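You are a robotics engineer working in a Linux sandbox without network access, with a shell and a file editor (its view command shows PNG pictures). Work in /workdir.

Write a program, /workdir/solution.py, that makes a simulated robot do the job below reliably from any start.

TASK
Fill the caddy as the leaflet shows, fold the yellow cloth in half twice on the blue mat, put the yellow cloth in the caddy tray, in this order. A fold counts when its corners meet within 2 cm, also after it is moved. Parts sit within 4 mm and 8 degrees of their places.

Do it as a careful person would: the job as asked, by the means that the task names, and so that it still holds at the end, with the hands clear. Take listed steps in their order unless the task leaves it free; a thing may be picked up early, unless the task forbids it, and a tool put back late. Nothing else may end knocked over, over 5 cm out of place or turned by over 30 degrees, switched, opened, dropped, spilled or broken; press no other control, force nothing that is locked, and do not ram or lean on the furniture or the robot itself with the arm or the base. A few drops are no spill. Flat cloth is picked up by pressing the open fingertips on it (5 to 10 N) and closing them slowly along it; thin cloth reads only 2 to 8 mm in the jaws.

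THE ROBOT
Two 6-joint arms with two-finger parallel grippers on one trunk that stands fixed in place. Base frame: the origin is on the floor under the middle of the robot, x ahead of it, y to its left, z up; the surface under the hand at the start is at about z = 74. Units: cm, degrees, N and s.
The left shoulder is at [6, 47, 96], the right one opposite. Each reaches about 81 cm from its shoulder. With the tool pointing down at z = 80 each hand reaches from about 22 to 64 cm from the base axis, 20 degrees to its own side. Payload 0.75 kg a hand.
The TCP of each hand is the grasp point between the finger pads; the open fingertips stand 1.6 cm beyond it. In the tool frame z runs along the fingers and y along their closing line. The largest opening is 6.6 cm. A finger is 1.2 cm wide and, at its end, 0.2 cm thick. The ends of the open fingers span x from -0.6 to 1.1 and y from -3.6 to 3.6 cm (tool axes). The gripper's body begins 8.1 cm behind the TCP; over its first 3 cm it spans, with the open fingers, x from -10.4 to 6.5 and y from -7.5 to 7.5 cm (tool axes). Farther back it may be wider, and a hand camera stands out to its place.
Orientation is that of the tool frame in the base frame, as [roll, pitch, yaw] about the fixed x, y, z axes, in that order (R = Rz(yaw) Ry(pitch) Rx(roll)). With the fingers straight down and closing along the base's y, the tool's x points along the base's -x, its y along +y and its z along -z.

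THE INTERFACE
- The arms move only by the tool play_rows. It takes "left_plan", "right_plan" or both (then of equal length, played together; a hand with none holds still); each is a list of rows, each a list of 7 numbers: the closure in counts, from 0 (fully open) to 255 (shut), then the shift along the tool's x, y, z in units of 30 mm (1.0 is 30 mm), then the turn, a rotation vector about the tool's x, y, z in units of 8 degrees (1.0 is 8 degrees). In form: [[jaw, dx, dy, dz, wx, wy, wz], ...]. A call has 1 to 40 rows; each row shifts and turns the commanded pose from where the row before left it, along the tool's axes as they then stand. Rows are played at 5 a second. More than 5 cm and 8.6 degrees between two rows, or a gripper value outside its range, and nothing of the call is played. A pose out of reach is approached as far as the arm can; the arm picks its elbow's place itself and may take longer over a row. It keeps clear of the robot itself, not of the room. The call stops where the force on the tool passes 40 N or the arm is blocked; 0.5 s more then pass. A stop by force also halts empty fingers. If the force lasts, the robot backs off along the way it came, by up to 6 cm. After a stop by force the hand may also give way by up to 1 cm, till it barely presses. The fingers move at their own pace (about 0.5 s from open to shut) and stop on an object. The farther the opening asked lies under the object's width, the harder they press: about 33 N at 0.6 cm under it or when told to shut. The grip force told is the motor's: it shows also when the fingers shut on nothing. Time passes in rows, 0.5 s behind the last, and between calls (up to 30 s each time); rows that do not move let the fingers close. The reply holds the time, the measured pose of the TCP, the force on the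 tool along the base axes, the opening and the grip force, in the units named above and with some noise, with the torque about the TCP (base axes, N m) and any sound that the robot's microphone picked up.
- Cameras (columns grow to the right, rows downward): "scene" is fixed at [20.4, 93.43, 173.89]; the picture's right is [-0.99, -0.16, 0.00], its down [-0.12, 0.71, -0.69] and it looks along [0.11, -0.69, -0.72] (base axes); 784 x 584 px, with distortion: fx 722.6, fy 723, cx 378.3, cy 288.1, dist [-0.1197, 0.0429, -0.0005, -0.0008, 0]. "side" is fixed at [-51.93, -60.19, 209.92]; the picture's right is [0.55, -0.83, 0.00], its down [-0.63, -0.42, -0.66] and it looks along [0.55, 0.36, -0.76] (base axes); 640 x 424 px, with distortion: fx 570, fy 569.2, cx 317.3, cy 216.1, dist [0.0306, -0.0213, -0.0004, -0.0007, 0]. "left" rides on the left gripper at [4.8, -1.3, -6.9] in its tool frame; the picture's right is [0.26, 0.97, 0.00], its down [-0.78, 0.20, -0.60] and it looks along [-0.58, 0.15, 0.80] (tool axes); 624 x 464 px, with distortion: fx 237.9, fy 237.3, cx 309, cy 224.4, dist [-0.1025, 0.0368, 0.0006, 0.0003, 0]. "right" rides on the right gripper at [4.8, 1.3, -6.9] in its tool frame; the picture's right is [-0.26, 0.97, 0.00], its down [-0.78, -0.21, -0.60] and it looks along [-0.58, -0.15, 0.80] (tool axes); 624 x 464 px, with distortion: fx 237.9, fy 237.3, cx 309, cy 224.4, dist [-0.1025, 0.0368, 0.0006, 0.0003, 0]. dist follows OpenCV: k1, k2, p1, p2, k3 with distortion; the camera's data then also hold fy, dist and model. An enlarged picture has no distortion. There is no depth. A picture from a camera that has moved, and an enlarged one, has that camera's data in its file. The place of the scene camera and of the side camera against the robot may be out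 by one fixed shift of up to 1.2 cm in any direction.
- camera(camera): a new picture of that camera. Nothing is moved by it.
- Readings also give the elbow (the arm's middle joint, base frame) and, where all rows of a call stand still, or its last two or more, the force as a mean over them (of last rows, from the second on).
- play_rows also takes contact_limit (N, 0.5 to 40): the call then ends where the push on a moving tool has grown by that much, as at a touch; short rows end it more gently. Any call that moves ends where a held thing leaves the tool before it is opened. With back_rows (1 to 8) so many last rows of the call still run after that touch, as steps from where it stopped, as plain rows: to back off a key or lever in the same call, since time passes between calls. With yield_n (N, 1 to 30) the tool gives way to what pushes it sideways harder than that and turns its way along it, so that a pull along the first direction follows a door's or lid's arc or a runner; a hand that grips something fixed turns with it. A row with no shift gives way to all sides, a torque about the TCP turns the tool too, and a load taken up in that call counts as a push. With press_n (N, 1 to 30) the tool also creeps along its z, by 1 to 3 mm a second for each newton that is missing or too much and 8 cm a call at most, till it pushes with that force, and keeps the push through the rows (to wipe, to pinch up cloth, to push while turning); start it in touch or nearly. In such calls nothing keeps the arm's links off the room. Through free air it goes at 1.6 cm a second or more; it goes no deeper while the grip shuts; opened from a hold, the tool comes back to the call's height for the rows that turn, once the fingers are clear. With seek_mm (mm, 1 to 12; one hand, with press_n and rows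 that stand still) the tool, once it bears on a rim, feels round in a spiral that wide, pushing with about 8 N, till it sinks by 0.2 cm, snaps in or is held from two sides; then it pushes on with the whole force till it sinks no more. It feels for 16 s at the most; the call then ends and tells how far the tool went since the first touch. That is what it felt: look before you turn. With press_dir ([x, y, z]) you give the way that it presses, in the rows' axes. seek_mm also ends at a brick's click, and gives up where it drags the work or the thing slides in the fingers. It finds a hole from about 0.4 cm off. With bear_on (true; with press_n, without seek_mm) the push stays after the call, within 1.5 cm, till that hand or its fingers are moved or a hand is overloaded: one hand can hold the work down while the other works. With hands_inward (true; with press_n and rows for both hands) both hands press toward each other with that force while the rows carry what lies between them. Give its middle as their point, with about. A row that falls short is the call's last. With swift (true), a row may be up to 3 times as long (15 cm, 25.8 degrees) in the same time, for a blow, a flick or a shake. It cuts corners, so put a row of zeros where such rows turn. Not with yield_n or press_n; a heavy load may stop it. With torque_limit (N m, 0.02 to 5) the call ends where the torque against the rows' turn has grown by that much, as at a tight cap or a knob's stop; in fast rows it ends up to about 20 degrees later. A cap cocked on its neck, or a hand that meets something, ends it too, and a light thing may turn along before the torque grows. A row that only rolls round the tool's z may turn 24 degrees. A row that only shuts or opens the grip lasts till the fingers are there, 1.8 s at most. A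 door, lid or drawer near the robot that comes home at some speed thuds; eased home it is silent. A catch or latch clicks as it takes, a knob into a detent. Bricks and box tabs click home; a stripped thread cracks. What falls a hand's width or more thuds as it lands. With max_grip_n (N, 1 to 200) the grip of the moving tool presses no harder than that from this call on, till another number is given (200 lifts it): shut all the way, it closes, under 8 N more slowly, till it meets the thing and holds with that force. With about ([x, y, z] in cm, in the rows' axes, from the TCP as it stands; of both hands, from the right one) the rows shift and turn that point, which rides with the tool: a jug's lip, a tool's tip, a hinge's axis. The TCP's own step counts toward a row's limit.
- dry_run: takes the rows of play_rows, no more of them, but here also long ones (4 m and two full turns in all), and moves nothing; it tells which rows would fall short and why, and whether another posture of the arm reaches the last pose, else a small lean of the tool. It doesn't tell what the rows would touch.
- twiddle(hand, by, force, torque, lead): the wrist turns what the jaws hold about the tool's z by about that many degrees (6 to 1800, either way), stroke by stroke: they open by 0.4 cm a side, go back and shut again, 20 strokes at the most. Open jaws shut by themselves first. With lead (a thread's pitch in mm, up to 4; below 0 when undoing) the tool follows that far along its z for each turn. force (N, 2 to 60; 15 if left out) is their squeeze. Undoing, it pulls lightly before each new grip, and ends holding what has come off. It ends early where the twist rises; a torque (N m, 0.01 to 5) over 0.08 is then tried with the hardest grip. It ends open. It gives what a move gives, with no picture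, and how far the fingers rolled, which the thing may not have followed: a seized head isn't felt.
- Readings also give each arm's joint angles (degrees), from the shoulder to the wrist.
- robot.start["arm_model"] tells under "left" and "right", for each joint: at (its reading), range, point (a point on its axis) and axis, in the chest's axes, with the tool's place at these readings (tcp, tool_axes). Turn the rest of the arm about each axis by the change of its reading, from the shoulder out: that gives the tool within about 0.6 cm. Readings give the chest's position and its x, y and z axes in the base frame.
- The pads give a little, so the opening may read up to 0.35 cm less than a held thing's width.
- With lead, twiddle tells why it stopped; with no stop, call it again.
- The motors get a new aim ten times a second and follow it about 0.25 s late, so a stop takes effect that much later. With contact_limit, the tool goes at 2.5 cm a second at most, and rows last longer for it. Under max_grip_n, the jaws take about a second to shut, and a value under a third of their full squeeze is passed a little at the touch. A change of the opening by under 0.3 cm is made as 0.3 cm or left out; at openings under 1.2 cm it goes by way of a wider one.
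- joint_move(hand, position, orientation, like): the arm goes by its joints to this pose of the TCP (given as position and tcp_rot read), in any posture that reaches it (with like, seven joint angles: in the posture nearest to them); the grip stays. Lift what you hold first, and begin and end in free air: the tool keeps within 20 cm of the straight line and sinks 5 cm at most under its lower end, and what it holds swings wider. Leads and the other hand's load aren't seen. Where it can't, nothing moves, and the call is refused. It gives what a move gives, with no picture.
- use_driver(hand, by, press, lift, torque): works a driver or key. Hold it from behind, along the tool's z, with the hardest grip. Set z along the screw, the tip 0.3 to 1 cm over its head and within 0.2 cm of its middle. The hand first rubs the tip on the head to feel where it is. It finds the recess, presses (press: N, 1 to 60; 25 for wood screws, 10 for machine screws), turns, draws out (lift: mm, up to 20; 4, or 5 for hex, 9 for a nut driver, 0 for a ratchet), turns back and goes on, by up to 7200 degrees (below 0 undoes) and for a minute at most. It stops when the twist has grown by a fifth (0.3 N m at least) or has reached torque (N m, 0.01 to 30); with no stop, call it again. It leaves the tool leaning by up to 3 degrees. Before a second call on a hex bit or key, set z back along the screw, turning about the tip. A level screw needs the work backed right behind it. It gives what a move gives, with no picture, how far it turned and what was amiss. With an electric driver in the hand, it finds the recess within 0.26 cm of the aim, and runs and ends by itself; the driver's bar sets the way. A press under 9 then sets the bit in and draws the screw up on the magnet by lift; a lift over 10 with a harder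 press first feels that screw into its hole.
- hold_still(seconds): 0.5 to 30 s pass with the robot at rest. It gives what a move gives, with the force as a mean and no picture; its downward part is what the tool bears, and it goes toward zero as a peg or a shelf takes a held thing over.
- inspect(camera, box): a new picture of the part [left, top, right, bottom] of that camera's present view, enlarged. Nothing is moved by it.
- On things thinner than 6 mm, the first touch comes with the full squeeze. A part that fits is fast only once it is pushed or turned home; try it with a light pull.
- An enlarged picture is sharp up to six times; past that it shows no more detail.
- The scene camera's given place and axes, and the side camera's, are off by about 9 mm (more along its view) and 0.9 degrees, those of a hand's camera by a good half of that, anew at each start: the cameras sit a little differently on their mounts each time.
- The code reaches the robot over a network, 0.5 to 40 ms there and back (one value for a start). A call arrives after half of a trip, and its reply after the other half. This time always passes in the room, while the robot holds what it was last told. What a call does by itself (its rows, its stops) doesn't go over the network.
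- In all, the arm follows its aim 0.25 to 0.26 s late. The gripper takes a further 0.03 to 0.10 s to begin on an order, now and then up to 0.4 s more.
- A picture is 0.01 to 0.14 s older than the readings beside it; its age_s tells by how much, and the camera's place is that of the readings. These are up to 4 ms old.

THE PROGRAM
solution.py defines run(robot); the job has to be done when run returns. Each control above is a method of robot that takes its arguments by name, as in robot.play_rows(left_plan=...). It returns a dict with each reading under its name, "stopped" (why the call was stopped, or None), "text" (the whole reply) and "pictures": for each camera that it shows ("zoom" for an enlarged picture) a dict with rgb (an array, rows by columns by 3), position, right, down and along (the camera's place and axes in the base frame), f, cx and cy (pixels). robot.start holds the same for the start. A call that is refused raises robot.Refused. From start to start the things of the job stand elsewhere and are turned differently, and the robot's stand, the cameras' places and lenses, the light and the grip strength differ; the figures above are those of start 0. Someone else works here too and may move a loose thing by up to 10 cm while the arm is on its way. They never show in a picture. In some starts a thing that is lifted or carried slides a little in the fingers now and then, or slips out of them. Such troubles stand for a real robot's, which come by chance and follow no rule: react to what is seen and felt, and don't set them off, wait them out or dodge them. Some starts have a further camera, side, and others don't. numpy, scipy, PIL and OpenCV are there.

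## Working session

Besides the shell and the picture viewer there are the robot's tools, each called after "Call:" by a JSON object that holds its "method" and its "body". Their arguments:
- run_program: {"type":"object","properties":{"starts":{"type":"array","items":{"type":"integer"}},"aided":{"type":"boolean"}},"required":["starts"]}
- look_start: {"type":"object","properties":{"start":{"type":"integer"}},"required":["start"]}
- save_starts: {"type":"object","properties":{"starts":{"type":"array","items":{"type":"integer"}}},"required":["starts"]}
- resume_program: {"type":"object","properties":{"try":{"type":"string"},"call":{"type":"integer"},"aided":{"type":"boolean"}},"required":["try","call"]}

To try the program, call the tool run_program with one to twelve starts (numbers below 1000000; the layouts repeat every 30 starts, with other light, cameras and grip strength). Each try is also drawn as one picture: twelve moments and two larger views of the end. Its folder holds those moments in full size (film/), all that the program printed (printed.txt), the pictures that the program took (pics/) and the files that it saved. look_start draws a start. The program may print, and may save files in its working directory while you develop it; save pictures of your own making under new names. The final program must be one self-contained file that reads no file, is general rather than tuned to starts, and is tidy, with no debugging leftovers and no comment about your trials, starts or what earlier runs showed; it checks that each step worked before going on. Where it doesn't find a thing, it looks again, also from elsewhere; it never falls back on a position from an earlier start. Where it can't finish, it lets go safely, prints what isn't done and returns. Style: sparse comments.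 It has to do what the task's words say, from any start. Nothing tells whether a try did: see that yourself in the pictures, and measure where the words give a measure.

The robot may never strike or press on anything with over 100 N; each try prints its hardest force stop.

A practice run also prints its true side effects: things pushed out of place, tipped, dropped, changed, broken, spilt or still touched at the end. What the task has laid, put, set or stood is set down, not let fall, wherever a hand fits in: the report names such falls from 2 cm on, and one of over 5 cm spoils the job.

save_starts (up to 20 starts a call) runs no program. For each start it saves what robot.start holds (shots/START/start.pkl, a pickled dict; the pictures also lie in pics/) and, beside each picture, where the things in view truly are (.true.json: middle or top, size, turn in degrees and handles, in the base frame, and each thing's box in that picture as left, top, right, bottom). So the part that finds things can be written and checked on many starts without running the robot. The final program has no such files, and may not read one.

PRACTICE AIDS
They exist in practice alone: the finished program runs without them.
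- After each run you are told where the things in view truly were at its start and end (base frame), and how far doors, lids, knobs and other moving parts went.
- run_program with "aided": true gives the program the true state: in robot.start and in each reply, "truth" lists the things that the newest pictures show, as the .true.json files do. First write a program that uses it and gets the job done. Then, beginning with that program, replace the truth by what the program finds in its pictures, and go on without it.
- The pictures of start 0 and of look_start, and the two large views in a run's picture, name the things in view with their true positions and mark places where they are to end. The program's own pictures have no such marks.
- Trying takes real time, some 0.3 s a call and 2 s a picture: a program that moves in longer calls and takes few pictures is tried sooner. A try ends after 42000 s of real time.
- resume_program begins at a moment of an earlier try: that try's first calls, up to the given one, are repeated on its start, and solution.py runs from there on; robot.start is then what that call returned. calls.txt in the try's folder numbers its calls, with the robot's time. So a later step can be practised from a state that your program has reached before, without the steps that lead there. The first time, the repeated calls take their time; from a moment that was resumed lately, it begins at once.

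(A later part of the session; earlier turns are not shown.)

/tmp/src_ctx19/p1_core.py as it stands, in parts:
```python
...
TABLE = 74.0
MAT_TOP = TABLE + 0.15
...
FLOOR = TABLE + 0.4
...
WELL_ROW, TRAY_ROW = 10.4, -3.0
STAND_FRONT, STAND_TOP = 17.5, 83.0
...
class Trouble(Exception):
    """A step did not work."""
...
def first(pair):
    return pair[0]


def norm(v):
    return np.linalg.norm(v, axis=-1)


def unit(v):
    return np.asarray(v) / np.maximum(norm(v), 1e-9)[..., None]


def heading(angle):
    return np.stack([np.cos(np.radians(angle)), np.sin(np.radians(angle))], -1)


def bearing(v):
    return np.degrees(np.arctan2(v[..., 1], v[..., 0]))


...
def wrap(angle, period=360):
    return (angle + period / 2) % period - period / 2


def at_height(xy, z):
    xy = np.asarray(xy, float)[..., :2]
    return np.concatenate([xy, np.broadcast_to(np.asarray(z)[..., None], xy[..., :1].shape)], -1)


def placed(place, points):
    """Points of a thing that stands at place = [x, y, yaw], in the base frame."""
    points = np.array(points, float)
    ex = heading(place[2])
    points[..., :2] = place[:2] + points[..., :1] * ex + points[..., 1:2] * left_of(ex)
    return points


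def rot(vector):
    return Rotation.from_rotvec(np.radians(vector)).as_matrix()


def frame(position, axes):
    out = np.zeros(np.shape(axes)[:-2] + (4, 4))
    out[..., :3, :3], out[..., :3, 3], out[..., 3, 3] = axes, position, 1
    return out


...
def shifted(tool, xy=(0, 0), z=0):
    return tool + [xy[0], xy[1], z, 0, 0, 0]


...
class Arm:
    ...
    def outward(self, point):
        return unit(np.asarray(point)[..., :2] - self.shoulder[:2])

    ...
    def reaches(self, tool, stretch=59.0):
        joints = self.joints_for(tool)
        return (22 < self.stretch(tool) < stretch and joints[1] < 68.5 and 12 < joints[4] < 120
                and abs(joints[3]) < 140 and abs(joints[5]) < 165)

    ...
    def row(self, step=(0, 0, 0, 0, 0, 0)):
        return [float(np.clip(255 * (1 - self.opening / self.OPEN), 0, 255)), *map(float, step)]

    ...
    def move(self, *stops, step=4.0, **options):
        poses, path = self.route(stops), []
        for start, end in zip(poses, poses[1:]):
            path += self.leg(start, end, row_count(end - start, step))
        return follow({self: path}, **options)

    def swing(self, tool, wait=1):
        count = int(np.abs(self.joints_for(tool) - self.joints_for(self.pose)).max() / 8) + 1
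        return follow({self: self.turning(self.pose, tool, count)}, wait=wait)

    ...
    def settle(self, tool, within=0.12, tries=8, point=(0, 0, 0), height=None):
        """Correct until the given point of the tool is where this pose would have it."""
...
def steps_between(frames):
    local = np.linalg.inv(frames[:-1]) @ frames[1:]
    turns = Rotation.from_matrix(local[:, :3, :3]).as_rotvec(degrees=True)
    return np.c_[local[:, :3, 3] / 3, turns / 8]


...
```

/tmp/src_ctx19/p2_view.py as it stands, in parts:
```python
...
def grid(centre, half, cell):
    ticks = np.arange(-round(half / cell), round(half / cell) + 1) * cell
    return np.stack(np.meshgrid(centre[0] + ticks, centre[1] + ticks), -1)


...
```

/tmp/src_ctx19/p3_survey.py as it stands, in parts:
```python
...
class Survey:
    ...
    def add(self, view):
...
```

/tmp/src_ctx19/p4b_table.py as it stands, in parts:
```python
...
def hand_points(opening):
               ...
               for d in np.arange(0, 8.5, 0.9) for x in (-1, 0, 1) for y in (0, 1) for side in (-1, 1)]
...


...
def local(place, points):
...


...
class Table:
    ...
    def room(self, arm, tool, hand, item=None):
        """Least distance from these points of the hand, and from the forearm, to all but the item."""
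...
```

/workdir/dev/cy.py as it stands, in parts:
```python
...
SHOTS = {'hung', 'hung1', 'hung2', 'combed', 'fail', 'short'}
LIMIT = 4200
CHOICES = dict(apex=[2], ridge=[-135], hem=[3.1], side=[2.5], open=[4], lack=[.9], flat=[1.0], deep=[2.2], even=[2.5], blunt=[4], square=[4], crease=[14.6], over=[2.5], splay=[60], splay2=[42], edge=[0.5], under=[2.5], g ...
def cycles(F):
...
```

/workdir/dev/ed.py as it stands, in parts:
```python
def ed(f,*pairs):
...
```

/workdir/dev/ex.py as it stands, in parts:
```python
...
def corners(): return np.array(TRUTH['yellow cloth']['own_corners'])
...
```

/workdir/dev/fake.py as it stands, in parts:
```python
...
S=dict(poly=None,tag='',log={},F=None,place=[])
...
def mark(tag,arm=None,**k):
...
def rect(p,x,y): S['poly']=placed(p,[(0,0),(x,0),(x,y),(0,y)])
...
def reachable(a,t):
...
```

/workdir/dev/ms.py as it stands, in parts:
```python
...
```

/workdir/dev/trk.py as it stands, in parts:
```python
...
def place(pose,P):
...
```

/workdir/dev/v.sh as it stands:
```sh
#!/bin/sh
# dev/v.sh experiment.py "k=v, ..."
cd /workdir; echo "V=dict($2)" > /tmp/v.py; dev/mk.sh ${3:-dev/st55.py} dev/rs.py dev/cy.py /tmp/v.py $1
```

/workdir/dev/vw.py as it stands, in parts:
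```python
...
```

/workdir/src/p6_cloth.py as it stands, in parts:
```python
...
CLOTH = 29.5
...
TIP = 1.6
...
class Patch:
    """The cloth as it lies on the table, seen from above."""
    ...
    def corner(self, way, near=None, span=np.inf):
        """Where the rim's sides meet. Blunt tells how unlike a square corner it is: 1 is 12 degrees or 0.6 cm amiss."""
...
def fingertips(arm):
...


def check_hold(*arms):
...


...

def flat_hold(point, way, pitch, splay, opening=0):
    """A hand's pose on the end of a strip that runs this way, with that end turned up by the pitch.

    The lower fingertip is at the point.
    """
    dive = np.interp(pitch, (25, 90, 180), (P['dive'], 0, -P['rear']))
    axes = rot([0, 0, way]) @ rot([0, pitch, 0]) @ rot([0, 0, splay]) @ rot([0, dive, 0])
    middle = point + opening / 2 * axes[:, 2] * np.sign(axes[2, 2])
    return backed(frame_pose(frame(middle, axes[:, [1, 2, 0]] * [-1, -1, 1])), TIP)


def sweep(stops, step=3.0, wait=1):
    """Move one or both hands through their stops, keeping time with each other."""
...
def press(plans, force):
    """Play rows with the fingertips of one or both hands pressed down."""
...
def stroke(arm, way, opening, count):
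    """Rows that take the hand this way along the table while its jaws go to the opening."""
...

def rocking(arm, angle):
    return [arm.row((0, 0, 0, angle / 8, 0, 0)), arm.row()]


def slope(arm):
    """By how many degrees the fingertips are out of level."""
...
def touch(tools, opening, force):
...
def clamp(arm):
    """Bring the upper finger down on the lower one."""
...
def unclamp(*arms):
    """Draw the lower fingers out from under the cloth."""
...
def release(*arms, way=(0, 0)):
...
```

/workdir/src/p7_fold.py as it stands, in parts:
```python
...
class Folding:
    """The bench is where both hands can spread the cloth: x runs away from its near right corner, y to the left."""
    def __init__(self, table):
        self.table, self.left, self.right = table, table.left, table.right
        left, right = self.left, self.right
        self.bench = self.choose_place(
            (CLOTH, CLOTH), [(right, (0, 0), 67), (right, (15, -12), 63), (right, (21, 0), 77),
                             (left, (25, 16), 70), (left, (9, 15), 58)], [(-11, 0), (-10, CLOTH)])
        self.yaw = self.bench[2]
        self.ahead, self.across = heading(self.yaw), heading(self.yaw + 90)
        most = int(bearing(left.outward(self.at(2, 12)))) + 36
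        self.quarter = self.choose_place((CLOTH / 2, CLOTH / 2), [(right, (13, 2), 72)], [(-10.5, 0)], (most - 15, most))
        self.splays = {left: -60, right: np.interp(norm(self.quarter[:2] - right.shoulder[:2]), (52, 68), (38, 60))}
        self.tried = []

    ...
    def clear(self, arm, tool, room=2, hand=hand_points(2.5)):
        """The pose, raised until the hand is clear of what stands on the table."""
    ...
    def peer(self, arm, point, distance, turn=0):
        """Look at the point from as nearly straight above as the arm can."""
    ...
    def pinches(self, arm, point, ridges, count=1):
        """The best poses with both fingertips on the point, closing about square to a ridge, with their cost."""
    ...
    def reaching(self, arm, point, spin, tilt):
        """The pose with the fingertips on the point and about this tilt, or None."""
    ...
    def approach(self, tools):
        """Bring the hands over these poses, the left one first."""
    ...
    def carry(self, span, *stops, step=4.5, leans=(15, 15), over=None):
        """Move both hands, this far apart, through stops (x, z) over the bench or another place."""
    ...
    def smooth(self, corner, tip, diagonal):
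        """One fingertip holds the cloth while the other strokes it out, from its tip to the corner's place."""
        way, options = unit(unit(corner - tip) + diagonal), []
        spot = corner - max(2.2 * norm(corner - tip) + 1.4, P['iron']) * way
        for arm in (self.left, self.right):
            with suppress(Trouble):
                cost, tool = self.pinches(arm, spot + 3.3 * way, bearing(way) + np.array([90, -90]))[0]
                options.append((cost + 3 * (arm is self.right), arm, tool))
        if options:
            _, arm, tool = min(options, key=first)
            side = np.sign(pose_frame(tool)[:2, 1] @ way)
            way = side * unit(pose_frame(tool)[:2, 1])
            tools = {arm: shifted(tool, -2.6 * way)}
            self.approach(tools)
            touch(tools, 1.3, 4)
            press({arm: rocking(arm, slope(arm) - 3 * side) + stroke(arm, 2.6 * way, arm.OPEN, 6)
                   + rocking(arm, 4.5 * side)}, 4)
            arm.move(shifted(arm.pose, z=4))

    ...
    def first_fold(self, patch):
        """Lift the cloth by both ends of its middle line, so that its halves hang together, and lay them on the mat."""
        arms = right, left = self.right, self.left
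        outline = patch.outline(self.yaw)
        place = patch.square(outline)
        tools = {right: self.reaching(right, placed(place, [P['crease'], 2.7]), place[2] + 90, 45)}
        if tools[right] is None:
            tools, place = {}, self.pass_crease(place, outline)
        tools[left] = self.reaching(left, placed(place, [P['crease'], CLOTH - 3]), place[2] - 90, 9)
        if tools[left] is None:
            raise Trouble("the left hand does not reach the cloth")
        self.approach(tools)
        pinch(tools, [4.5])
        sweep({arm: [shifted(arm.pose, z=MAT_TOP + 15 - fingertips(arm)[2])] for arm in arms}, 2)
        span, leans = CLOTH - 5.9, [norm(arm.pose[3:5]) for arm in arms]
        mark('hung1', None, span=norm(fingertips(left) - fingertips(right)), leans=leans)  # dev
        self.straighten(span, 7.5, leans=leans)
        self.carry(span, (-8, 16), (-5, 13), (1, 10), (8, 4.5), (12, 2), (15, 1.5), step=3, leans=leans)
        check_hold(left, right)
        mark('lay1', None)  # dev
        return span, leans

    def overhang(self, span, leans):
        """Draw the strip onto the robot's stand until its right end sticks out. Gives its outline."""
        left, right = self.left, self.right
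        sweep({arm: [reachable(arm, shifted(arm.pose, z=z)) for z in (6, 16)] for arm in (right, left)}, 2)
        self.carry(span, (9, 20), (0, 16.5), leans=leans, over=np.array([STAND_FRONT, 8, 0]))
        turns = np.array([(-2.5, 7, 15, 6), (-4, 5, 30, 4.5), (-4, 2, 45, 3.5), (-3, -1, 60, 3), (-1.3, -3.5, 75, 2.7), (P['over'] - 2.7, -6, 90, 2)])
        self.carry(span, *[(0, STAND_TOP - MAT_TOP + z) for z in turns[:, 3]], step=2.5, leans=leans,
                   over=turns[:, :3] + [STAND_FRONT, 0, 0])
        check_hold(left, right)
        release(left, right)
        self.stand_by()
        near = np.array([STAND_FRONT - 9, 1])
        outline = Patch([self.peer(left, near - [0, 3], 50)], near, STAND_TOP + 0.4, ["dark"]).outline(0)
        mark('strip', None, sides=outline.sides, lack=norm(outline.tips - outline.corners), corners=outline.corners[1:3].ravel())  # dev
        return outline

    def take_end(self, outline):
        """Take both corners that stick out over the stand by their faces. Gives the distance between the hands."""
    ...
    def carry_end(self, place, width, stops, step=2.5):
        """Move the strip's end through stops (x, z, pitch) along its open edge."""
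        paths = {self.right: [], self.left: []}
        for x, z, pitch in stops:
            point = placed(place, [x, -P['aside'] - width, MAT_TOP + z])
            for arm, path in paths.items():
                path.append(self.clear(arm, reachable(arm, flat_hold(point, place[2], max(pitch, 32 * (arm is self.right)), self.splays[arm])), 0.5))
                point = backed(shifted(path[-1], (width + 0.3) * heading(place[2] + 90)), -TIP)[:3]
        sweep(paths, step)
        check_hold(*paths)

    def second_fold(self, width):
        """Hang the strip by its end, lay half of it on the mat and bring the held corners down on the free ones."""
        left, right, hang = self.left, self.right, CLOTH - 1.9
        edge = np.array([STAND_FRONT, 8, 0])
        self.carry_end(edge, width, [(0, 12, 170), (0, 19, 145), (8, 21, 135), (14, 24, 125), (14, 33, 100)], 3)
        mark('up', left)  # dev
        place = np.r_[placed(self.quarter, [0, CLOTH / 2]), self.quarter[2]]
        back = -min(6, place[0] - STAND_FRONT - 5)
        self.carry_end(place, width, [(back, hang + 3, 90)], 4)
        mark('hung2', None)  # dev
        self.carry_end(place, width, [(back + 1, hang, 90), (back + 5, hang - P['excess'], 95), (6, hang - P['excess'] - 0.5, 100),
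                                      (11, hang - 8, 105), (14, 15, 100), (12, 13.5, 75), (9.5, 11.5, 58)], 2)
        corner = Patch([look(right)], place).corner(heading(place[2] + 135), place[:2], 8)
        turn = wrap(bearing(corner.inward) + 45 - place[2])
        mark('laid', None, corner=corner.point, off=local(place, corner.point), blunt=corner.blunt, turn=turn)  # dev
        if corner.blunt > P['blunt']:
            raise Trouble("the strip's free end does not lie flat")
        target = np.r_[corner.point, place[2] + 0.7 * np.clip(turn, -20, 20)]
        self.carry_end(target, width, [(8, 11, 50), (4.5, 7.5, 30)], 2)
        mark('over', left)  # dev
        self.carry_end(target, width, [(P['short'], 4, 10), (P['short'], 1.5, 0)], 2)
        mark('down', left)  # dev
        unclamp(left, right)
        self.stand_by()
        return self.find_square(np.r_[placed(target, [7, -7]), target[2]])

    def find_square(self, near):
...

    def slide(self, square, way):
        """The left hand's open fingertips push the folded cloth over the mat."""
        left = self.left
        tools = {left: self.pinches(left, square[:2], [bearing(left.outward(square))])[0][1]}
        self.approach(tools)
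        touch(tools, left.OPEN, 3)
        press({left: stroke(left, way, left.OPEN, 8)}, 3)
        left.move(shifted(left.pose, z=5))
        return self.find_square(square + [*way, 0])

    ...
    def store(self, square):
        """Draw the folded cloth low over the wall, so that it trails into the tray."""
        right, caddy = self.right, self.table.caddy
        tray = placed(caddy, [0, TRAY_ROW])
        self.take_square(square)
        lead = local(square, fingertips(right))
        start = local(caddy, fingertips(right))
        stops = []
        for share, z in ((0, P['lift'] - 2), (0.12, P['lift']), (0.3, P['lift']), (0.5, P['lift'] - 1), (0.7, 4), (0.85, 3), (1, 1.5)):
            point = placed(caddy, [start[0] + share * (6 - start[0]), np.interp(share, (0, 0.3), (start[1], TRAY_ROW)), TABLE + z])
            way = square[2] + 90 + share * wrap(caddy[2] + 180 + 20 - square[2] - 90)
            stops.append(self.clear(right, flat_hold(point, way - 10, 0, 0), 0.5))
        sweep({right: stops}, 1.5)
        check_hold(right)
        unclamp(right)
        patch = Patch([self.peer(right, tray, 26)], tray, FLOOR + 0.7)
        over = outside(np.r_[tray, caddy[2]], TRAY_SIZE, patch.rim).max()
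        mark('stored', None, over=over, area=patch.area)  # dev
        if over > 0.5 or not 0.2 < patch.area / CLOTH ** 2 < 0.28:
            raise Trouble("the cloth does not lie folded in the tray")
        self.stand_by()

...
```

View /workdir/view/a.png

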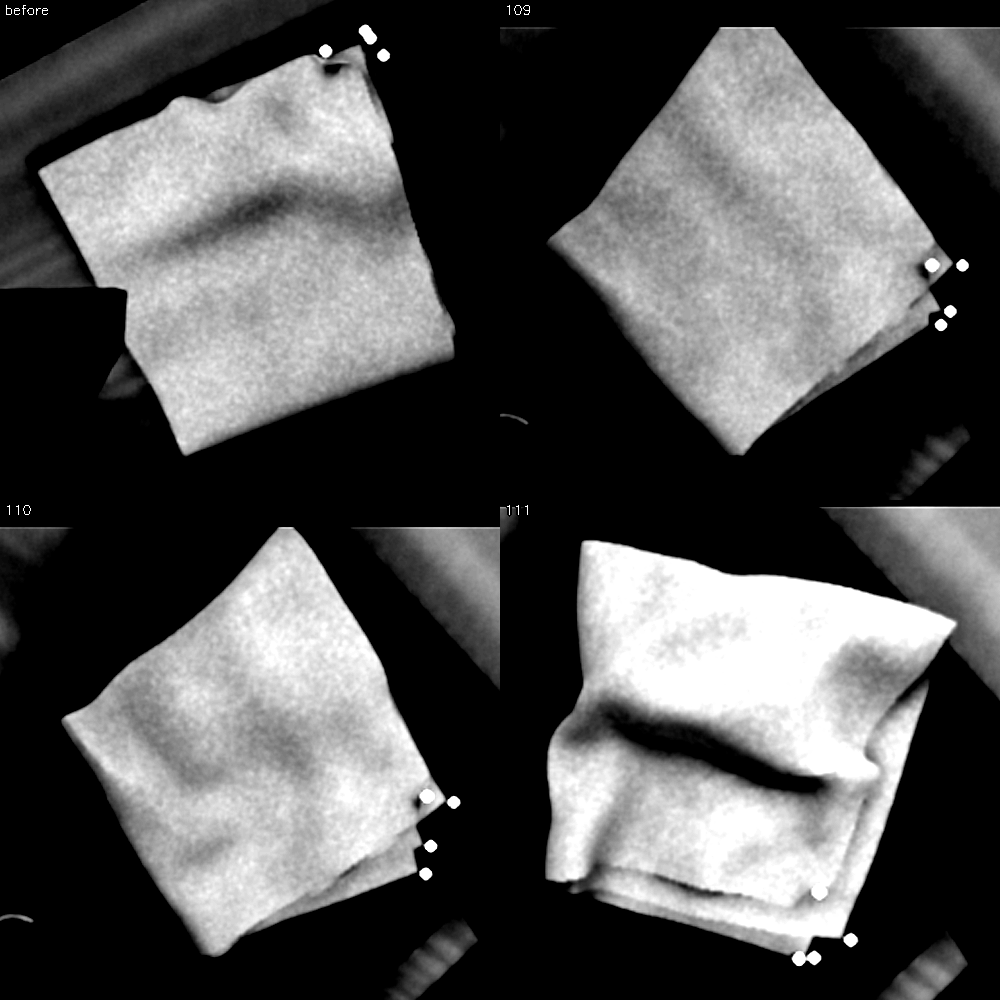

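```bash
cd /workdir; cat dev/fake.py | tail -50
```

```text
TRUTH={}
V=len(sys.argv)==2
S=dict(poly=None,tag='',log={},F=None,place=[])
def put(a,t): a.joints=a.joints_for(t); a.reading=a.chain(a.joints)
def worst(k,v):
    d=S['log'].setdefault(S['tag'],{}); d[k]=min(d.get(k,99),v)
def follow(paths,wait=0,**o):
    F=S['F']; ends=[norm(np.subtract(*[backed(paths[a][-1] if k and a in paths else a.pose,-TIP)[:3] for a in (F.left,F.right)])) for k in (0,1)]
    for i in range(len(next(iter(paths.values())))):
        for a,p in paths.items():
            t=p[i]; j=a.joints_for(t); n=a.name[0].upper()
            worst(n+'far',60.7-a.stretch(t)); worst(n+'near',a.stretch(t)-20); worst(n+'lim',min(173-abs(j[3]),173-abs(j[5]),124-j[4])); worst(n+'up',69-j[1]); V and j[1]>70 and print(S['tag'],n,t.round(),j[1].round()); worst(n+'jump',60-np.abs(j-a.joints).max())
            worst(n+'room',F.table.room(a,t,hand_points(a.opening))+.8); put(a,t)
        if F.left.opening==0==F.right.opening: worst('span',max(ends)+.5-norm(fingertips(F.left)-fingertips(F.right)))
        if norm(F.left.pose[:3]-F.right.pose[:3])<35 and (i%2==0): worst('hands',KDTree(hand_cloud(F.left,F.left.pose)).query(hand_cloud(F.right,F.right.pose)[120:])[0].min()-1)
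def play(a,rows,**o): a.gap=.25 if a.opening==0 else a.opening; return {'stopped':None}
Arm.play=play
def press(plans,force):
    for a in plans: play(a,[])
class FV:
    def project(s,p): return (p[...,:2]+[0,60])*5
    def mask(s,n):
        m=cv2.fillPoly(np.zeros((700,500),np.uint8),[np.int32(s.project(S['poly']))],1)>0
        return m if n=='yellow' else ~m
def look(a): return FV()
def mark(tag,arm=None,**k):
    if tag not in('pressed','pinched'): S['tag']=tag
    if tag=='up': rect(S['F'].quarter,14.75,14.75)
    if tag=='lay1': rect(np.array([-9,-6,0]),29.5,14.75)
def rect(p,x,y): S['poly']=placed(p,[(0,0),(x,0),(x,y),(0,y)])
rb=reachable
def reachable(a,t):
    u=rb(a,t); worst(a.name[0].upper()+'dev',12-norm(u[3:5]-t[3:5])); worst(a.name[0].upper()+'short',.5-norm(backed(u,-TIP)[:2]-backed(t,-TIP)[:2])); return u
cl=Folding.clear
def clear(s,a,t,*k):
    u=cl(s,a,t,*k); worst(a.name[0].upper()+'high',1.5-u[2]+t[2]); return u
Folding.clear=clear
cp=Folding.choose_place
def choose_place(s,size,*a):
    p=cp(s,size,*a); size[0]>20 and rect(p,*size); S['place'].append('%d,%d,%d/%.0f'%(*p,outside(s.table.mat,MAT_SIZE,placed(p,[(0,0),(size[0],0),size,(0,size[1])])).max())); return p
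Folding.choose_place=choose_place
exec([l for l in open('/workdir/dev/cy.py') if l.startswith('CHOICES')][0]); P.update({k:v[0] for k,v in CHOICES.items()}); P.update(even=9,blunt=99,square=99)
if __name__=='__main__':
  for n in map(int,sys.argv[1:]) if len(sys.argv)>1 else range(30):
    S.update(log={},place=[],tag='flip',err=np.zeros(3)); F,L,R=layout(n); S['F']=F; why=''
    try:
        p=F.find_cloth(F.at(11,14)[:2]); S['log']={}; F.turn_over(p.outline(F.yaw)); p=F.find_cloth(F.at(11,14)[:2]); S['tag']='f1'
        F.store(F.second_fold(F.take_end(F.overhang(*F.first_fold(p)))))
    except Trouble as e: why='!%s %s'%(S['tag'],e) if S['tag']!='stored' else ''
    print(n,*S['place'],*['%s:%s%.1f'%(t,k,v) for t,d in S['log'].items() for k,v in d.items() if v<0],why,flush=True)
```

```bash
cd /workdir; python3 - <<'E'
import sys; sys.path.insert(0,'dev')
from ed import ed
ed('src/p7_fold.py',("    def overhang(self","        check_hold(left, right)\n        release(left, right)"),'''    def overhang(self, span, leans):
        """Lay the strip on the robot's stand, with its left end sticking out. Gives its outline."""
        left, right, rear = self.left, self.right, P['over'] - 3 - span
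        sweep({arm: [reachable(arm, shifted(arm.pose, z=z)) for z in (6, 16)] for arm in (right, left)}, 2)
        turns = np.array([(9, 5, 0, 16), (-3, -3, -20, 16), (-13, -7, -50, 16), (-21, -6, -75, 16)]
                         + [(rear, y, -90, z) for y, z in ((-5, 14.5), (-8, 12.3), (-12, 9.5), (-18, 4.5), (-21, 2), (-23, 1.5))])
        self.carry(span, *[(0, STAND_TOP - MAT_TOP + z) for z in turns[:, 3]], step=3, leans=leans,
                   over=turns[:, :3] + [STAND_FRONT, 0, 0])
''',"""        near = np.array([STAND_FRONT - 9, 1])
        outline = Patch([self.peer(left, near - [0, 3], 50)]""","""        near = np.array([STAND_FRONT - 9, -15])
        outline = Patch([self.peer(left, near, 44)]""",
"edge = np.array([STAND_FRONT, 8, 0])","edge = np.array([STAND_FRONT, fingertips(left)[1] + P['aside'], 0])",
"(14, 15, 100), (12, 13.5, 75), (9.5, 11.5, 58)], 2)","(14.5, 14, 100), (12.5, 12 + P['arc'], 75), (10, 10 + P['arc'], 58)], 2)",
"[(8, 11, 50), (4.5, 7.5, 30)]","[(8, 8.2 + P['arc'], 45), (5, 5.4 + P['arc'], 30)]","(P['short'], 4, 10)","(P['short'], 3 + P['arc'], 10)")
ed('dev/fake.py',"np.array([-9,-6,0])","np.array([-9,-23,0])")
ed('dev/cy.py',"lift=[4.2]","lift=[6], mouth=[5.1], inside=[4.2], arch=[4.4], depth=[2.4], relax=[6], arc=[0.3]")
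E
sed -n '/    def overhang/,/def take_end/p' src/p7_fold.py; time python3 dev/fake.py 25 8 20 28 4
```

```text
    def overhang(self, span, leans):
        """Lay the strip on the robot's stand, with its left end sticking out. Gives its outline."""
        left, right, rear = self.left, self.right, P['over'] - 3 - span
        sweep({arm: [reachable(arm, shifted(arm.pose, z=z)) for z in (6, 16)] for arm in (right, left)}, 2)
        turns = np.array([(9, 5, 0, 16), (-3, -3, -20, 16), (-13, -7, -50, 16), (-21, -6, -75, 16)]
                         + [(rear, y, -90, z) for y, z in ((-5, 14.5), (-8, 12.3), (-12, 9.5), (-18, 4.5), (-21, 2), (-23, 1.5))])
        self.carry(span, *[(0, STAND_TOP - MAT_TOP + z) for z in turns[:, 3]], step=3, leans=leans,
                   over=turns[:, :3] + [STAND_FRONT, 0, 0])
        check_hold(left, right)
        release(left, right)
        self.stand_by()
        near = np.array([STAND_FRONT - 9, -15])
        outline = Patch([self.peer(left, near, 44)], near, STAND_TOP + 0.4, ["dark"]).outline(0)
        mark('strip', None, sides=outline.sides, lack=norm(outline.tips - outline.corners), corners=outline.corners[1:3].ravel())  # dev
        return outline

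    def take_end(self, outline):
25 31,8,-9/-2 31,10,-21/-1 lay1:hands-0.8 lay1:Rhigh-0.5 strip:Rhigh-1.5 strip:Lup-7.3 under:Rroom-0.2 under:Lroom-0.2 square:Rlim-0.7 clamped:Rhigh-0.5 clamped:Rlim-6.1 clamped:Rjump-290.2 
8 28,16,-3/3 28,19,-12/1 hung:Rhigh-0.5 passed:Rhigh-0.5 hung1:Rhigh-1.5 lay1:span-1.0 lay1:hands-0.9 lay1:Rhigh-1.5 strip:Rhigh-1.5 strip:Lup-7.3 under:Rroom-0.2 under:Lroom-0.2 over:Rshort-0.5 clamped:Rhigh-0.5 clamped:Rlim-6.9 clamped:Rjump-294.8 
20 30,-9,3/-2 30,-7,-26/-2 lay1:hands-0.8 lay1:Rhigh-0.5 strip:Rhigh-1.5 strip:Lup-7.3 under:Rroom-0.1 under:Lroom-0.2 square:Rlim-1.2 arched:Rlim-2.6 clamped:Rhigh-0.5 clamped:Rlim-2.4 
28 37,12,-12/1 38,11,-11/1 hung:Rhigh-0.5 passed:Rhigh-0.5 hung1:Rhigh-1.5 lay1:hands-0.9 lay1:Rhigh-0.5 strip:Rhigh-1.5 strip:Lup-7.3 under:Rroom-0.2 under:Lroom-0.2 square:Rlim-3.5 clamped:Rhigh-0.5 clamped:Rlim-5.7 clamped:Rjump-296.6 
4 27,17,-3/3 28,17,-2/1 hung:Rhigh-0.5 passed:Rhigh-0.5 hung1:Rhigh-1.5 lay1:hands-0.9 lay1:Rhigh-0.5 strip:Rhigh-1.5 strip:Lup-7.3 under:Rroom-0.2 under:Lroom-0.2 hung2:Rdev-8.0 over:Ldev-1.0 clamped:Rhigh-0.5 clamped:Rlim-6.8 clamped:Rup-2.4 clamped:Rjump-297.1 
real	0m11.623s
user	0m11.697s
sys	0m0.120s
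```

```bash
cd /workdir; python3 - <<'E'
import sys; sys.path.insert(0,'dev')
from ed import ed
ed('src/p7_fold.py',("    def overhang(self","        self.carry(span, *[(0, STAND_TOP"),'''    def overhang(self, span, leans):
        """Lay the strip on the robot's stand, with its right end sticking out. Gives its outline."""
        left, right, out = self.left, self.right, P['over'] - 2.7
        sweep({arm: [reachable(arm, shifted(arm.pose, z=z)) for z in (6, 16)] for arm in (right, left)}, 2)
        turns = np.array([(12, 7, 0, 15), (5, 1, 30, 15), (2, -6, 60, 15)]
                         + [(out, y, 90, z) for y, z in ((-10, 14.5), (-7, 12.3), (-3, 9.5), (3.5, 4.5), (7, 2), (9, 1.5))])
''',"""        near = np.array([STAND_FRONT - 9, -15])
        outline = Patch([self.peer(left, near, 44)]""","""        near = np.array([STAND_FRONT - 9, 1])
        outline = Patch([self.peer(left, near - [0, 3], 50)]""",
"fingertips(left)[1] + P['aside'], 0])","fingertips(right)[1] - P['aside'], 0])",
"[x, -P['aside'] - width, MAT_TOP + z]","[x, P['aside'], MAT_TOP + z]",
"place = np.r_[placed(self.quarter, [0, CLOTH / 2]), self.quarter[2]]","place = self.quarter",
"heading(place[2] + 135), place[:2], 8)","heading(place[2] - 135), place[:2], 8)","bearing(corner.inward) + 45 - place[2]","bearing(corner.inward) - 45 - place[2]",
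"placed(target, [7, -7])","placed(target, [7, 7])","(2, 12)))) + 36","(2, 12)))) + P.get('most', 36)")
ed('dev/fake.py',"np.array([-9,-23,0])","np.array([-9,-6,0])","P.update(even=9,","import os; exec('P.update(%s)'%os.environ.get('PV','')); P.update(even=9,")
E
for m in 36 55 70; do PV="most=$m" python3 dev/fake.py 25 8 20 28 | sed 's/ \(clamped\|square\|hung\|hung1\|passed\):[^ ]*//g'; done; cat src/p2_view.py | sed -n 1,200p | grep -n "def \|class "
```

```text
25 31,8,-9/-2 31,10,-21/-1 lay1:Rhigh-1.5 under:Rroom-0.2 under:Lroom-0.2 
8 28,16,-3/3 28,19,-12/1 lay1:Rhigh-1.5 under:Rroom-0.2 under:Lroom-0.2 
20 30,-9,3/-2 30,-7,-26/-2 lay1:Rhigh-1.5 under:Rroom-0.1 under:Lroom-0.2 arched:Rlim-2.6 
28 37,12,-12/1 38,11,-11/1 lay1:Rhigh-1.5 under:Rroom-0.2 under:Lroom-0.2 
25 31,8,-9/-2 32,7,-2/-1 lay1:Rhigh-1.5 under:Rroom-0.2 under:Lroom-0.2 
8 28,16,-3/3 28,16,4/3 lay1:Rhigh-1.5 under:Rroom-0.2 under:Lroom-0.2 over:Ldev-7.0 
20 30,-9,3/-2 30,-11,-10/-2 lay1:Rhigh-1.5 under:Rroom-0.1 under:Lroom-0.2 
28 37,12,-12/1 41,8,8/4 lay1:Rhigh-1.5 under:Rroom-0.2 under:Lroom-0.2 hung2:Rdev-14.0 hung2:Rshort-2.5 arched:Rup-1.8 
25 31,8,-9/-2 34,4,13/1 lay1:Rhigh-1.5 under:Rroom-0.1 under:Lroom-0.2 hung2:Rdev-2.0 over:Ldev-16.0 
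8 28,16,-3/3 29,14,19/5 lay1:Rhigh-1.5 under:Rroom-0.2 under:Lroom-0.2 hung2:Rdev-17.0 hung2:Rshort-1.5 over:Ldev-25.0 down:Lroom-0.2 arched:Rlim-0.9 
20 30,-9,3/-2 30,-12,-4/-2 lay1:Rhigh-1.5 under:Rroom-0.1 under:Lroom-0.2 over:Ldev-7.0 
28 37,12,-12/1 42,5,23/6 lay1:Rhigh-1.5 under:Rroom-0.2 under:Lroom-0.2 hung2:Rdev-29.0 hung2:Rshort-3.5 laid:Rdev-8.0 over:Ldev-13.0 arched:Rlim-2.2 arched:Rup-11.2 
4:def sample(image, pixels):
12:def disc(radius):
17:def grid(centre, half, cell):
22:class View:
25:    def __init__(self, arm, picture):
37:    def rgb(self):
41:    def frame(self):
44:    def project(self, points, camera=None):
53:    def rays(self, pixels):
61:    def on_level(self, pixels, z):
66:    def shows(self, pixels, margin=2):
69:    def mask(self, colour):
74:    def classify(self, colour):
91:    def tint(self, colour):
97:def look(arm):
101:def magnify(view, point, radius):
109:def facing(point, distance, spin, lean=(0, 0)):
```

```bash
cd /workdir; python3 - <<'E'
import sys; sys.path.insert(0,'dev')
from ed import ed
ed('src/p6_cloth.py',"splay, opening=0):","splay, opening=0, camera=-1):","The lower fingertip is at the point.","The lower fingertip is at the point. The camera is on the hand's right (-1) or left (1).",
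"* [-1, -1, 1])), TIP)","* [camera, camera, 1])), TIP)",
'def rocking(arm','''def gliding(arm, way, turn):
    """Rows that take the fingertips this way along the table while they turn."""
    tips = fingertips(arm)
    frames = [frame(tips + share * at_height(way, 0), rot([0, 0, share * turn])) @ frame(-tips, np.eye(3)) @ arm.tool
              for share in np.linspace(0, 1, int(max(norm(way), abs(turn) / 4)) + 3)]
    return [*map(arm.row, steps_between(np.array(frames))), arm.row()]


def rocking(arm''')
ed('src/p7_fold.py',("    def slide(self","        patch = Patch([self.peer(right, tray, 26)], tray, FLOOR + 0.7)\n        over"),'''    def slide(self, arm, square, goal):
        """The open fingertips push the folded cloth to another place."""
        way, turn = goal[:2] - square[:2], wrap(goal[2] - square[2])
        far = max(square[:2], goal[:2], key=lambda point: norm(point - arm.shoulder[:2]))
        tools = {arm: shifted(self.pinches(arm, far, [bearing(arm.outward(far)) - turn / 2])[0][1], square[:2] - far)}
        self.approach(tools)
        touch(tools, arm.OPEN, 3)
        press({arm: gliding(arm, way, turn)}, 3)
        arm.move(shifted(arm.pose, z=5))

    def arch(self, square):
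        """The left hand's pose for arching the cloth's right edge, and the right hand's way in under it."""
        mouth, way = placed(square, [P['mouth'] - CLOTH / 4, -CLOTH / 4]), square[2] + P['skew']
        path = [flat_hold(at_height(mouth + depth * heading(way), MAT_TOP + z), way, 0, -10, 3.5, 1)
                for depth, z in ((-6, 8), (-1.2, 0.5), (P['depth'], 0.4))]
        return self.reaching(self.left, mouth + P['inside'] * heading(way), way - 180, 32), path

    def launch(self, square):
        """The nearest place from where the folded cloth can be drawn into the tray, open corner first."""
        table, right = self.table, self.right
        spots = placed(table.mat, grid((0, 0), 12, 1.5).reshape(-1, 2))
        ahead, aside = (local(table.caddy, spots) - [0, TRAY_ROW]).T
        places = np.c_[spots, table.caddy[2] + 125 - 45 * aside / ahead]
        for place in places[np.argsort(norm(spots - square[:2]) + 0.1 * aside ** 2)]:
            tool, path = self.arch(place)
            if (tool is not None and norm(tool[3:5]) > 26
                    and all(right.reaches(t, 58) and table.room(right, t, hand_points(3.5)) > 0.5 for t in path)):
                return place
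        raise Trouble("the right hand does not reach the folded cloth")

    def take_square(self, square):
        """The left hand pushes an edge up into an arch, and the right one clamps all layers near their corners."""
        left, right = self.left, self.right
        tool, path = self.arch(square)
        if tool is None:
            raise Trouble("the left hand does not reach the folded cloth")
        self.approach({left: tool})
        touch({left: tool}, P['wide'], 6)
        press({left: rocking(left, slope(left)) + stroke(left, (0, 0), P['arch'], 5)}, 6)
        right.opening = 3.5
        right.swing(path[0])
        sweep({right: path[1:2]}, 2)
        right.settle(path[1], 0.25, 2, height=0.2)
        mark('arched', right)  # dev
        sweep({right: path[2:]}, 0.8)
        mark('entered', right)  # dev
        press({left: stroke(left, (0, 0), P['relax'], 3)}, 3)
        sweep({left: [shifted(left.pose, z=2), shifted(left.pose, -8 * left.outward(tool), 12)]})
        clamp(right)
        mark('clamped', right, gap=10 * right.gap)  # dev

    def store(self, square):
        """Draw the folded cloth low over the wall, so that it trails into the tray."""
        right, caddy = self.right, self.table.caddy
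        tray, goal = placed(caddy, [0, TRAY_ROW]), self.launch(square)
        self.slide(self.left, square, goal)
        square = self.find_square(goal)
        self.take_square(square)
        lead = fingertips(right)
        route = np.array([at_height(lead, TABLE + 3), *placed(caddy, np.add([0, TRAY_ROW, TABLE], [
            (-16, 1, P['lift']), (-8, 1, P['lift'] - 1), (1, 0.5, 3), (6.2, -1.5, 1.5)]))])
        tail, stops = lead[:2] + 12 * unit(square[:2] - lead[:2]), []
        askew = square[2] + P['skew'] - 10 - bearing(tail - lead[:2])
        for point in np.concatenate([np.linspace(a, b, 4)[1:] for a, b in zip(route, route[1:])]):
            tail = point[:2] + 12 * unit(tail - point[:2])
            way = caddy[2] + 180 + min(wrap(bearing(tail - point[:2]) + askew - caddy[2] - 180), -5)
            stops.append(self.clear(right, flat_hold(point, way, 0, 0, camera=1), 0.5))
        sweep({right: stops}, 1.5)
        mark('drawn', right, gap=10 * right.gap)  # dev
        check_hold(right)
        unclamp(right)
''',"P.get('most', 36)","40")
ed('dev/cy.py',"mouth=[5.1], inside=[4.2], arch=[4.4], depth=[2.4], relax=[6]","mouth=[3.8], inside=[4.4], arch=[3.9], depth=[2.6], relax=[5.5], skew=[68]")
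ed('dev/fake.py',"cp=Folding.choose_place","""sl=Folding.slide
def slide(s,a,q,g):
    S['tag']='slide'; sl(s,a,q,g); rect(np.r_[placed(g,[-7.37,-7.37]),g[2]],14.75,14.75); S['place'].append('>%d,%d,%d(%d,%d)'%(*g,*local(s.table.caddy,g)))
Folding.slide=slide
cp=Folding.choose_place""")
E
python3 dev/fake.py | sed 's/ \(under\|hung\|hung1\|passed\):[^ ]*//g; s/lay1:Rhigh-1.5//'
```

```text
0 31,5,-12/-2 32,3,-7/-2 >48,13,19(-30,-6)  clamped:Rhigh-0.5 
1 33,1,3/-0 34,5,-24/-2 >42,14,38(-33,-11)  clamped:Rhigh-0.5 clamped:Rfar-0.0 clamped:Rup-10.3 
2 28,5,0/-1 27,9,-24/-3 >39,16,26(-30,-6)  clamped:Rhigh-0.5 
3 32,3,-3/-2 32,4,-10/-2 >45,15,30(-30,-8)  clamped:Rhigh-0.5 
4 27,17,-3/3 28,16,2/1 >33,24,20(-22,-14)  over:Ldev-7.0 clamped:Rhigh-0.5 clamped:Rfar-4.0 clamped:Rup-11.7 
5 33,0,3/-1 35,4,-24/-2 >43,14,36(-33,-10)  clamped:Rhigh-0.5 clamped:Rup-0.3 
6 29,13,0/4 27,13,-15/0 >33,22,33(-29,-12)  clamped:Rhigh-0.5 clamped:Rfar-0.5 clamped:Rup-10.6 
7 30,0,6/-1 29,4,-19/-2 >42,13,42(-30,-6)  clamped:Rhigh-0.5 
8 28,16,-3/3 28,18,-8/1  !square the right hand does not reach the folded cloth
9 29,7,-6/-2 27,10,-21/-2 >41,22,18(-33,-9)  clamped:Rhigh-0.5 
10 29,14,-3/1 28,17,-13/1  !square the right hand does not reach the folded cloth
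11 36,8,-9/0 36,9,-13/-1 >46,15,10(-24,-13)  clamped:Rhigh-0.5 clamped:Rup-9.7 
12 34,5,0/1 33,7,-19/-0 >42,12,28(-26,-14)  clamped:Rhigh-0.5 clamped:Rfar-3.0 clamped:Rup-11.7 
13 29,-2,3/1 27,3,-27/-2 >39,9,40(-30,-6)  down:Rroom-0.2 clamped:Rhigh-0.5 
14 29,4,3/3 27,8,-16/-2 >38,16,43(-30,-4)  clamped:Rhigh-0.5 
15 29,3,3/-2 27,8,-21/-2 >40,16,35(-30,-6)  clamped:Rhigh-0.5 
16 33,2,-6/-2 32,3,-9/-2 >46,17,19(-33,-9)  clamped:Rhigh-0.5 
17 28,7,0/-1 28,10,-19/-2 >36,17,27(-28,-12)  clamped:Rhigh-0.5 
18 29,6,3/-1 27,12,-24/-2 >34,15,21(-25,-13)  clamped:Rhigh-0.5 
19 34,3,0/-0 34,6,-21/-1 >42,10,30(-27,-13)  clamped:Rhigh-0.5 clamped:Rfar-1.1 clamped:Rup-10.8 
20 30,-9,3/-2 30,-8,-22/-2 >45,0,34(-30,-6)  clamped:Rhigh-0.5 
21 28,13,-3/0 28,14,-15/0 >33,24,20(-29,-14)  clamped:Rhigh-0.5 
22 30,7,-12/-2 30,7,-16/-2 >47,17,18(-30,-6)  clamped:Rhigh-0.5 
23 28,-1,0/3 27,1,-25/-2 >38,8,39(-30,-6)  down:Rroom-0.5 clamped:Rhigh-0.5 
24 29,5,3/-0 27,12,-24/-2 >38,20,30(-30,-6)  clamped:Rhigh-0.5 
25 31,8,-9/-2 31,9,-14/-2  !square the right hand does not reach the folded cloth
26 32,6,-12/-2 32,6,-15/-2 >49,15,16(-30,-6)  clamped:Rhigh-0.5 
27 28,8,0/2 28,12,-22/-1 >33,23,32(-33,-10)  clamped:Rhigh-0.5 
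28 37,12,-12/1 38,10,-7/2  !square the right hand does not reach the folded cloth
29 29,6,3/6 27,11,-23/-2 >36,18,44(-30,-5)  clamped:Rhigh-0.5 
```

```bash
cd /workdir; python3 - <<'E'
import sys; sys.path.insert(0,'dev')
from ed import ed
ed('src/p7_fold.py',("        path = [flat_hold(at_height(mouth","    def launch"),'''        tool = self.reaching(self.left, mouth + P['inside'] * heading(way), way - 180, 32)
        for pitch, turn in product((0, 6, 12), (10, 22)) if tool is not None and norm(tool[3:5]) > 26 else ():
            path = [flat_hold(at_height(mouth + depth * heading(way), MAT_TOP + z), way - turn, pitch, 0, 3, 1)
                    for depth, z in ((-6, 8), (-1.2, 0.5), (P['depth'] - pitch / 18, 0.4))]
            if all(self.right.reaches(t, 59.5 - 2 * spare) and self.table.room(self.right, t, hand_points(3)) > spare for t in path):
                return tool, path
        raise Trouble("the hands do not reach the folded cloth")

''',"def arch(self, square):","def arch(self, square, spare=0.1):",
("            tool, path = self.arch(place)","    def take_square"),'''            with suppress(Trouble):
                self.arch(place, 0.8)
                return place
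        return square

''',"table, right = self.table, self.right\n        spots","table = self.table\n        spots",
'''        if tool is None:
            raise Trouble("the left hand does not reach the folded cloth")
''','',"right.opening = 3.5","right.opening = 3","0.1 * aside ** 2","0.04 * aside ** 2",
"            stops.append(self.clear(right, flat_hold(point, way, 0, 0, camera=1), 0.5))","""            tools = [flat_hold(point, way - turn, 4 - 3 * (point[2] - TABLE), 0, camera=1) for turn in range(0, 60, 3)]
            stops.append(self.clear(right, next(filter(right.reaches, tools), tools[-1]), 0.5))""")
E
python3 dev/fake.py 1 4 8 10 11 12 20 25 28 21 | sed 's/ \(under\|hung\|hung1\|passed\):[^ ]*//g; s/lay1:Rhigh-1.5//'
cat > dev/xf.py <<'E'
SHOTS |= {'strip','down','drawn','over'}
def go(F, L, R):
    P.update({k:v[0] for k,v in CHOICES.items()}); P.update(V)
    F.store(F.second_fold(F.take_end(F.overhang(CLOTH-5.9,[45,9]))))
E
dev/v.sh dev/xf.py ""
```

```text
1 33,1,3/-0 34,5,-24/-2 >44,9,35(-27,-11)  arched:hands-0.1 clamped:Rhigh-0.5 
4 27,17,-3/3 28,16,2/1 >33,24,20(-22,-14)  over:Ldev-7.0 clamped:Rhigh-0.5 clamped:Rup-12.5 
8 28,16,-3/3 28,18,-8/1 >36,24,-8(-21,-12)  !square the hands do not reach the folded cloth
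10 29,14,-3/1 28,17,-13/1 >38,23,9(-22,-14)  arched:hands-0.1 clamped:Rhigh-0.5 
11 36,8,-9/0 36,9,-13/-1 >46,15,10(-24,-13)  clamped:Rhigh-0.5 
12 34,5,0/1 33,7,-19/-0 >42,12,28(-26,-14)  clamped:Rhigh-0.5 
20 30,-9,3/-2 30,-8,-22/-2 >40,-4,26(-27,-10)  arched:hands-0.1 clamped:Rhigh-0.5 
25 31,8,-9/-2 31,9,-14/-2 >39,14,6(-24,-13)  arched:hands-0.2 clamped:Rhigh-0.5 
28 37,12,-12/1 38,10,-7/2 >46,19,0(-22,-15)  clamped:Rhigh-0.5 clamped:Rfar-1.2 clamped:Rup-14.4 
21 28,13,-3/0 28,14,-15/0 >33,20,17(-24,-14)  arched:hands-0.2 clamped:Rhigh-0.5 
```

Call:
{"method": "resume_program", "body": {"try": "107_start55", "call": 386, "aided": true}}

```text
start 55: the program ran to its end; ended at 661 s after 20 calls; force stops 0; side effects: screen cloth is still touched; picture: runs/116_start55/film.png
truly, at the start (base frame, cm): air duster middle [30.6, -3.7, 79.9], turned -101.0 degrees; putty pot middle [28.4, -20.5, 76.8], turned 137.0 degrees; screen spray middle [32.1, -10.4, 79.3], turned 51.0 degrees; swab tube middle [29.6, 2.0, 78.0], turned 95.0 degrees; keyboard brush middle [26.2, -9.1, 77.8], turned -59.0 degrees; yellow cloth middle [55.0, 25.1, 76.1], its own corners [[43.8, 27.1, 75.4], [48.0, 23.1, 74.3], [58.9, 15.5, 74.3], [61.8, 37.7, 74.4]], 30% lying open; blue mat top [50.3, 23.5, 74.2], turned -98.0 degrees; caddy tray top [47.4, -11.4, 74.4], turned -98.0 degrees; caddy middle [50.3, -11.8, 75.5], turned -98.0 degrees
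truly, at the end (base frame, cm): air duster middle [61.0, -6.7, 80.3], turned -157.0 degrees; putty pot middle [60.1, -11.9, 77.2], turned 99.0 degrees; screen spray middle [59.3, -16.6, 79.7], turned 106.0 degrees; swab tube middle [58.4, -20.9, 78.4], turned 101.0 degrees; keyboard brush middle [57.7, -24.6, 78.2], turned -49.0 degrees; yellow cloth middle [31.8, 2.4, 91.7], its own corners [[33.8, -5.3, 79.4], [31.7, 0.1, 108.4], [33.2, -0.2, 108.1], [35.6, 0.3, 79.7]], 11% lying open; blue mat top [50.3, 23.5, 74.2], turned -98.0 degrees; caddy tray top [46.3, -12.6, 74.4], turned -101.0 degrees; caddy middle [49.3, -13.2, 75.5], turned -101.0 degrees
truly, parts that move: white spares box right side turns from 90 (shut) to 0 (open) degrees: 0 at the start, 0 to 0 on the way, 0 at the end; white spares box right front ear turns from 90 (shut) to 0 (open) degrees: -0 at the start, -0 to -0 on the way, -0 at the end; white spares box right back ear turns from 90 (shut) to 0 (open) degrees: 0 at the start, 0 to 0 on the way, 0 at the end; white spares box right lid wing turns from 90 (shut) to 0 (open) degrees: 0 at the start, 0 to 0 on the way, 0 at the end
the left hand does not hold the cloth
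t 661.3 315
```

```bash
cd /workdir; T=strip,shut,hung2,laid,over,down,square,arched,entered,clamped,drawn,stored; python3 dev/ms.py 116 $T | sed 's/ L \[.* R/ R/'; python3 dev/tg.py 116 $T 5
```

```text
55.0 strip v1 sides=[27.5,15.3,26.3,13.8] lack=[0.0,0.5,0.1,0.1] corners=[18.9,-2.4,17.6,12.8] c [[-8.2,-2.6,84.6],[20.9,-0.7,82.0],[19.4,-1.2,80.1],[-8.1,-0.2,83.4]] R [31.8,-28.0,95.3]
55.0 shut v4 gap=[2.6,57.6] c [[-8.2,-2.4,84.5],[20.5,0.5,87.0],[20.9,0.0,86.3],[-8.1,-0.2,83.4]] R [17.8,0.4,85.3]
2
```

View /workdir/view/a.png

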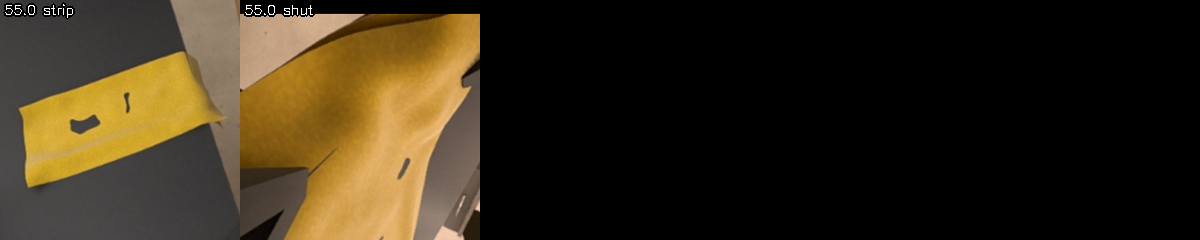

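```bash
cd /workdir; cut -c1-250 runs/116_start55/log.txt; python3 dev/ms.py 116 under,before,shut; python3 dev/ms.py 107 lay1,strip;  python3 dev/vw.py 116_start55 0,2,3,4 2
```

```text
[9 636 228] MARK strip 6.56 2.50 {'sides': array([27.48, 15.26, 26.27, 13.85]), 'lack': array([0.04, 0.48, 0.13, 0.09]), 'corners': array([18.85, -2.37, 17.65, 12.83])}
[13 650 264] MARK under 6.56 6.56 {}
[15 653 274] MARK before 6.56 6.56 {}
[18 658 296] TEXT left hand out of reach, approached as far as the arm can: row 1 (row 1: the arm would meet the robot's body; short by 0.4 cm and 0.0 degrees) | left joints allow a turn about the tool's z of: [290.0, -50.0]
[19 658 296] MARK shut 5.76 0.26 {'gap': [np.float64(2.6), np.float64(57.599999999999994)]}
55.0 under v2 c [[-8.2,-2.6,84.6],[20.9,-0.7,81.9],[19.3,-1.2,80.1],[-8.1,-0.2,83.4]] L [17.8,9.5,85.0] R [17.9,0.9,82.1]
55.0 before v3 c [[-8.2,-2.6,84.6],[20.4,-0.1,86.9],[18.6,-1.1,84.9],[-8.1,-0.2,83.4]] L [17.2,9.1,86.9] R [17.0,1.2,86.6]
55.0 shut v4 gap=[2.6,57.6] c [[-8.2,-2.4,84.5],[20.5,0.5,87.0],[20.9,0.0,86.3],[-8.1,-0.2,83.4]] L [17.2,9.1,86.5] R [17.8,0.4,85.3]
55.0 lay1 v14 c [[38.4,38.1,75.0],[33.8,9.3,75.7],[33.3,8.8,74.3],[39.5,37.9,74.3]] L [50.7,32.0,75.5] R [46.9,8.9,75.6]
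55.0 strip v16 sides=[28.6,15.7,28.2,13.2] lack=[1.0,1.9,0.4,0.6] corners=[19.5,-8.8,18.9,6.8] c [[-9.4,7.0,83.4],[18.0,5.9,80.6],[19.7,6.7,81.4],[-9.0,7.0,83.9]] L [8.2,8.7,115.6] R [31.9,-28.1,95.8]
```

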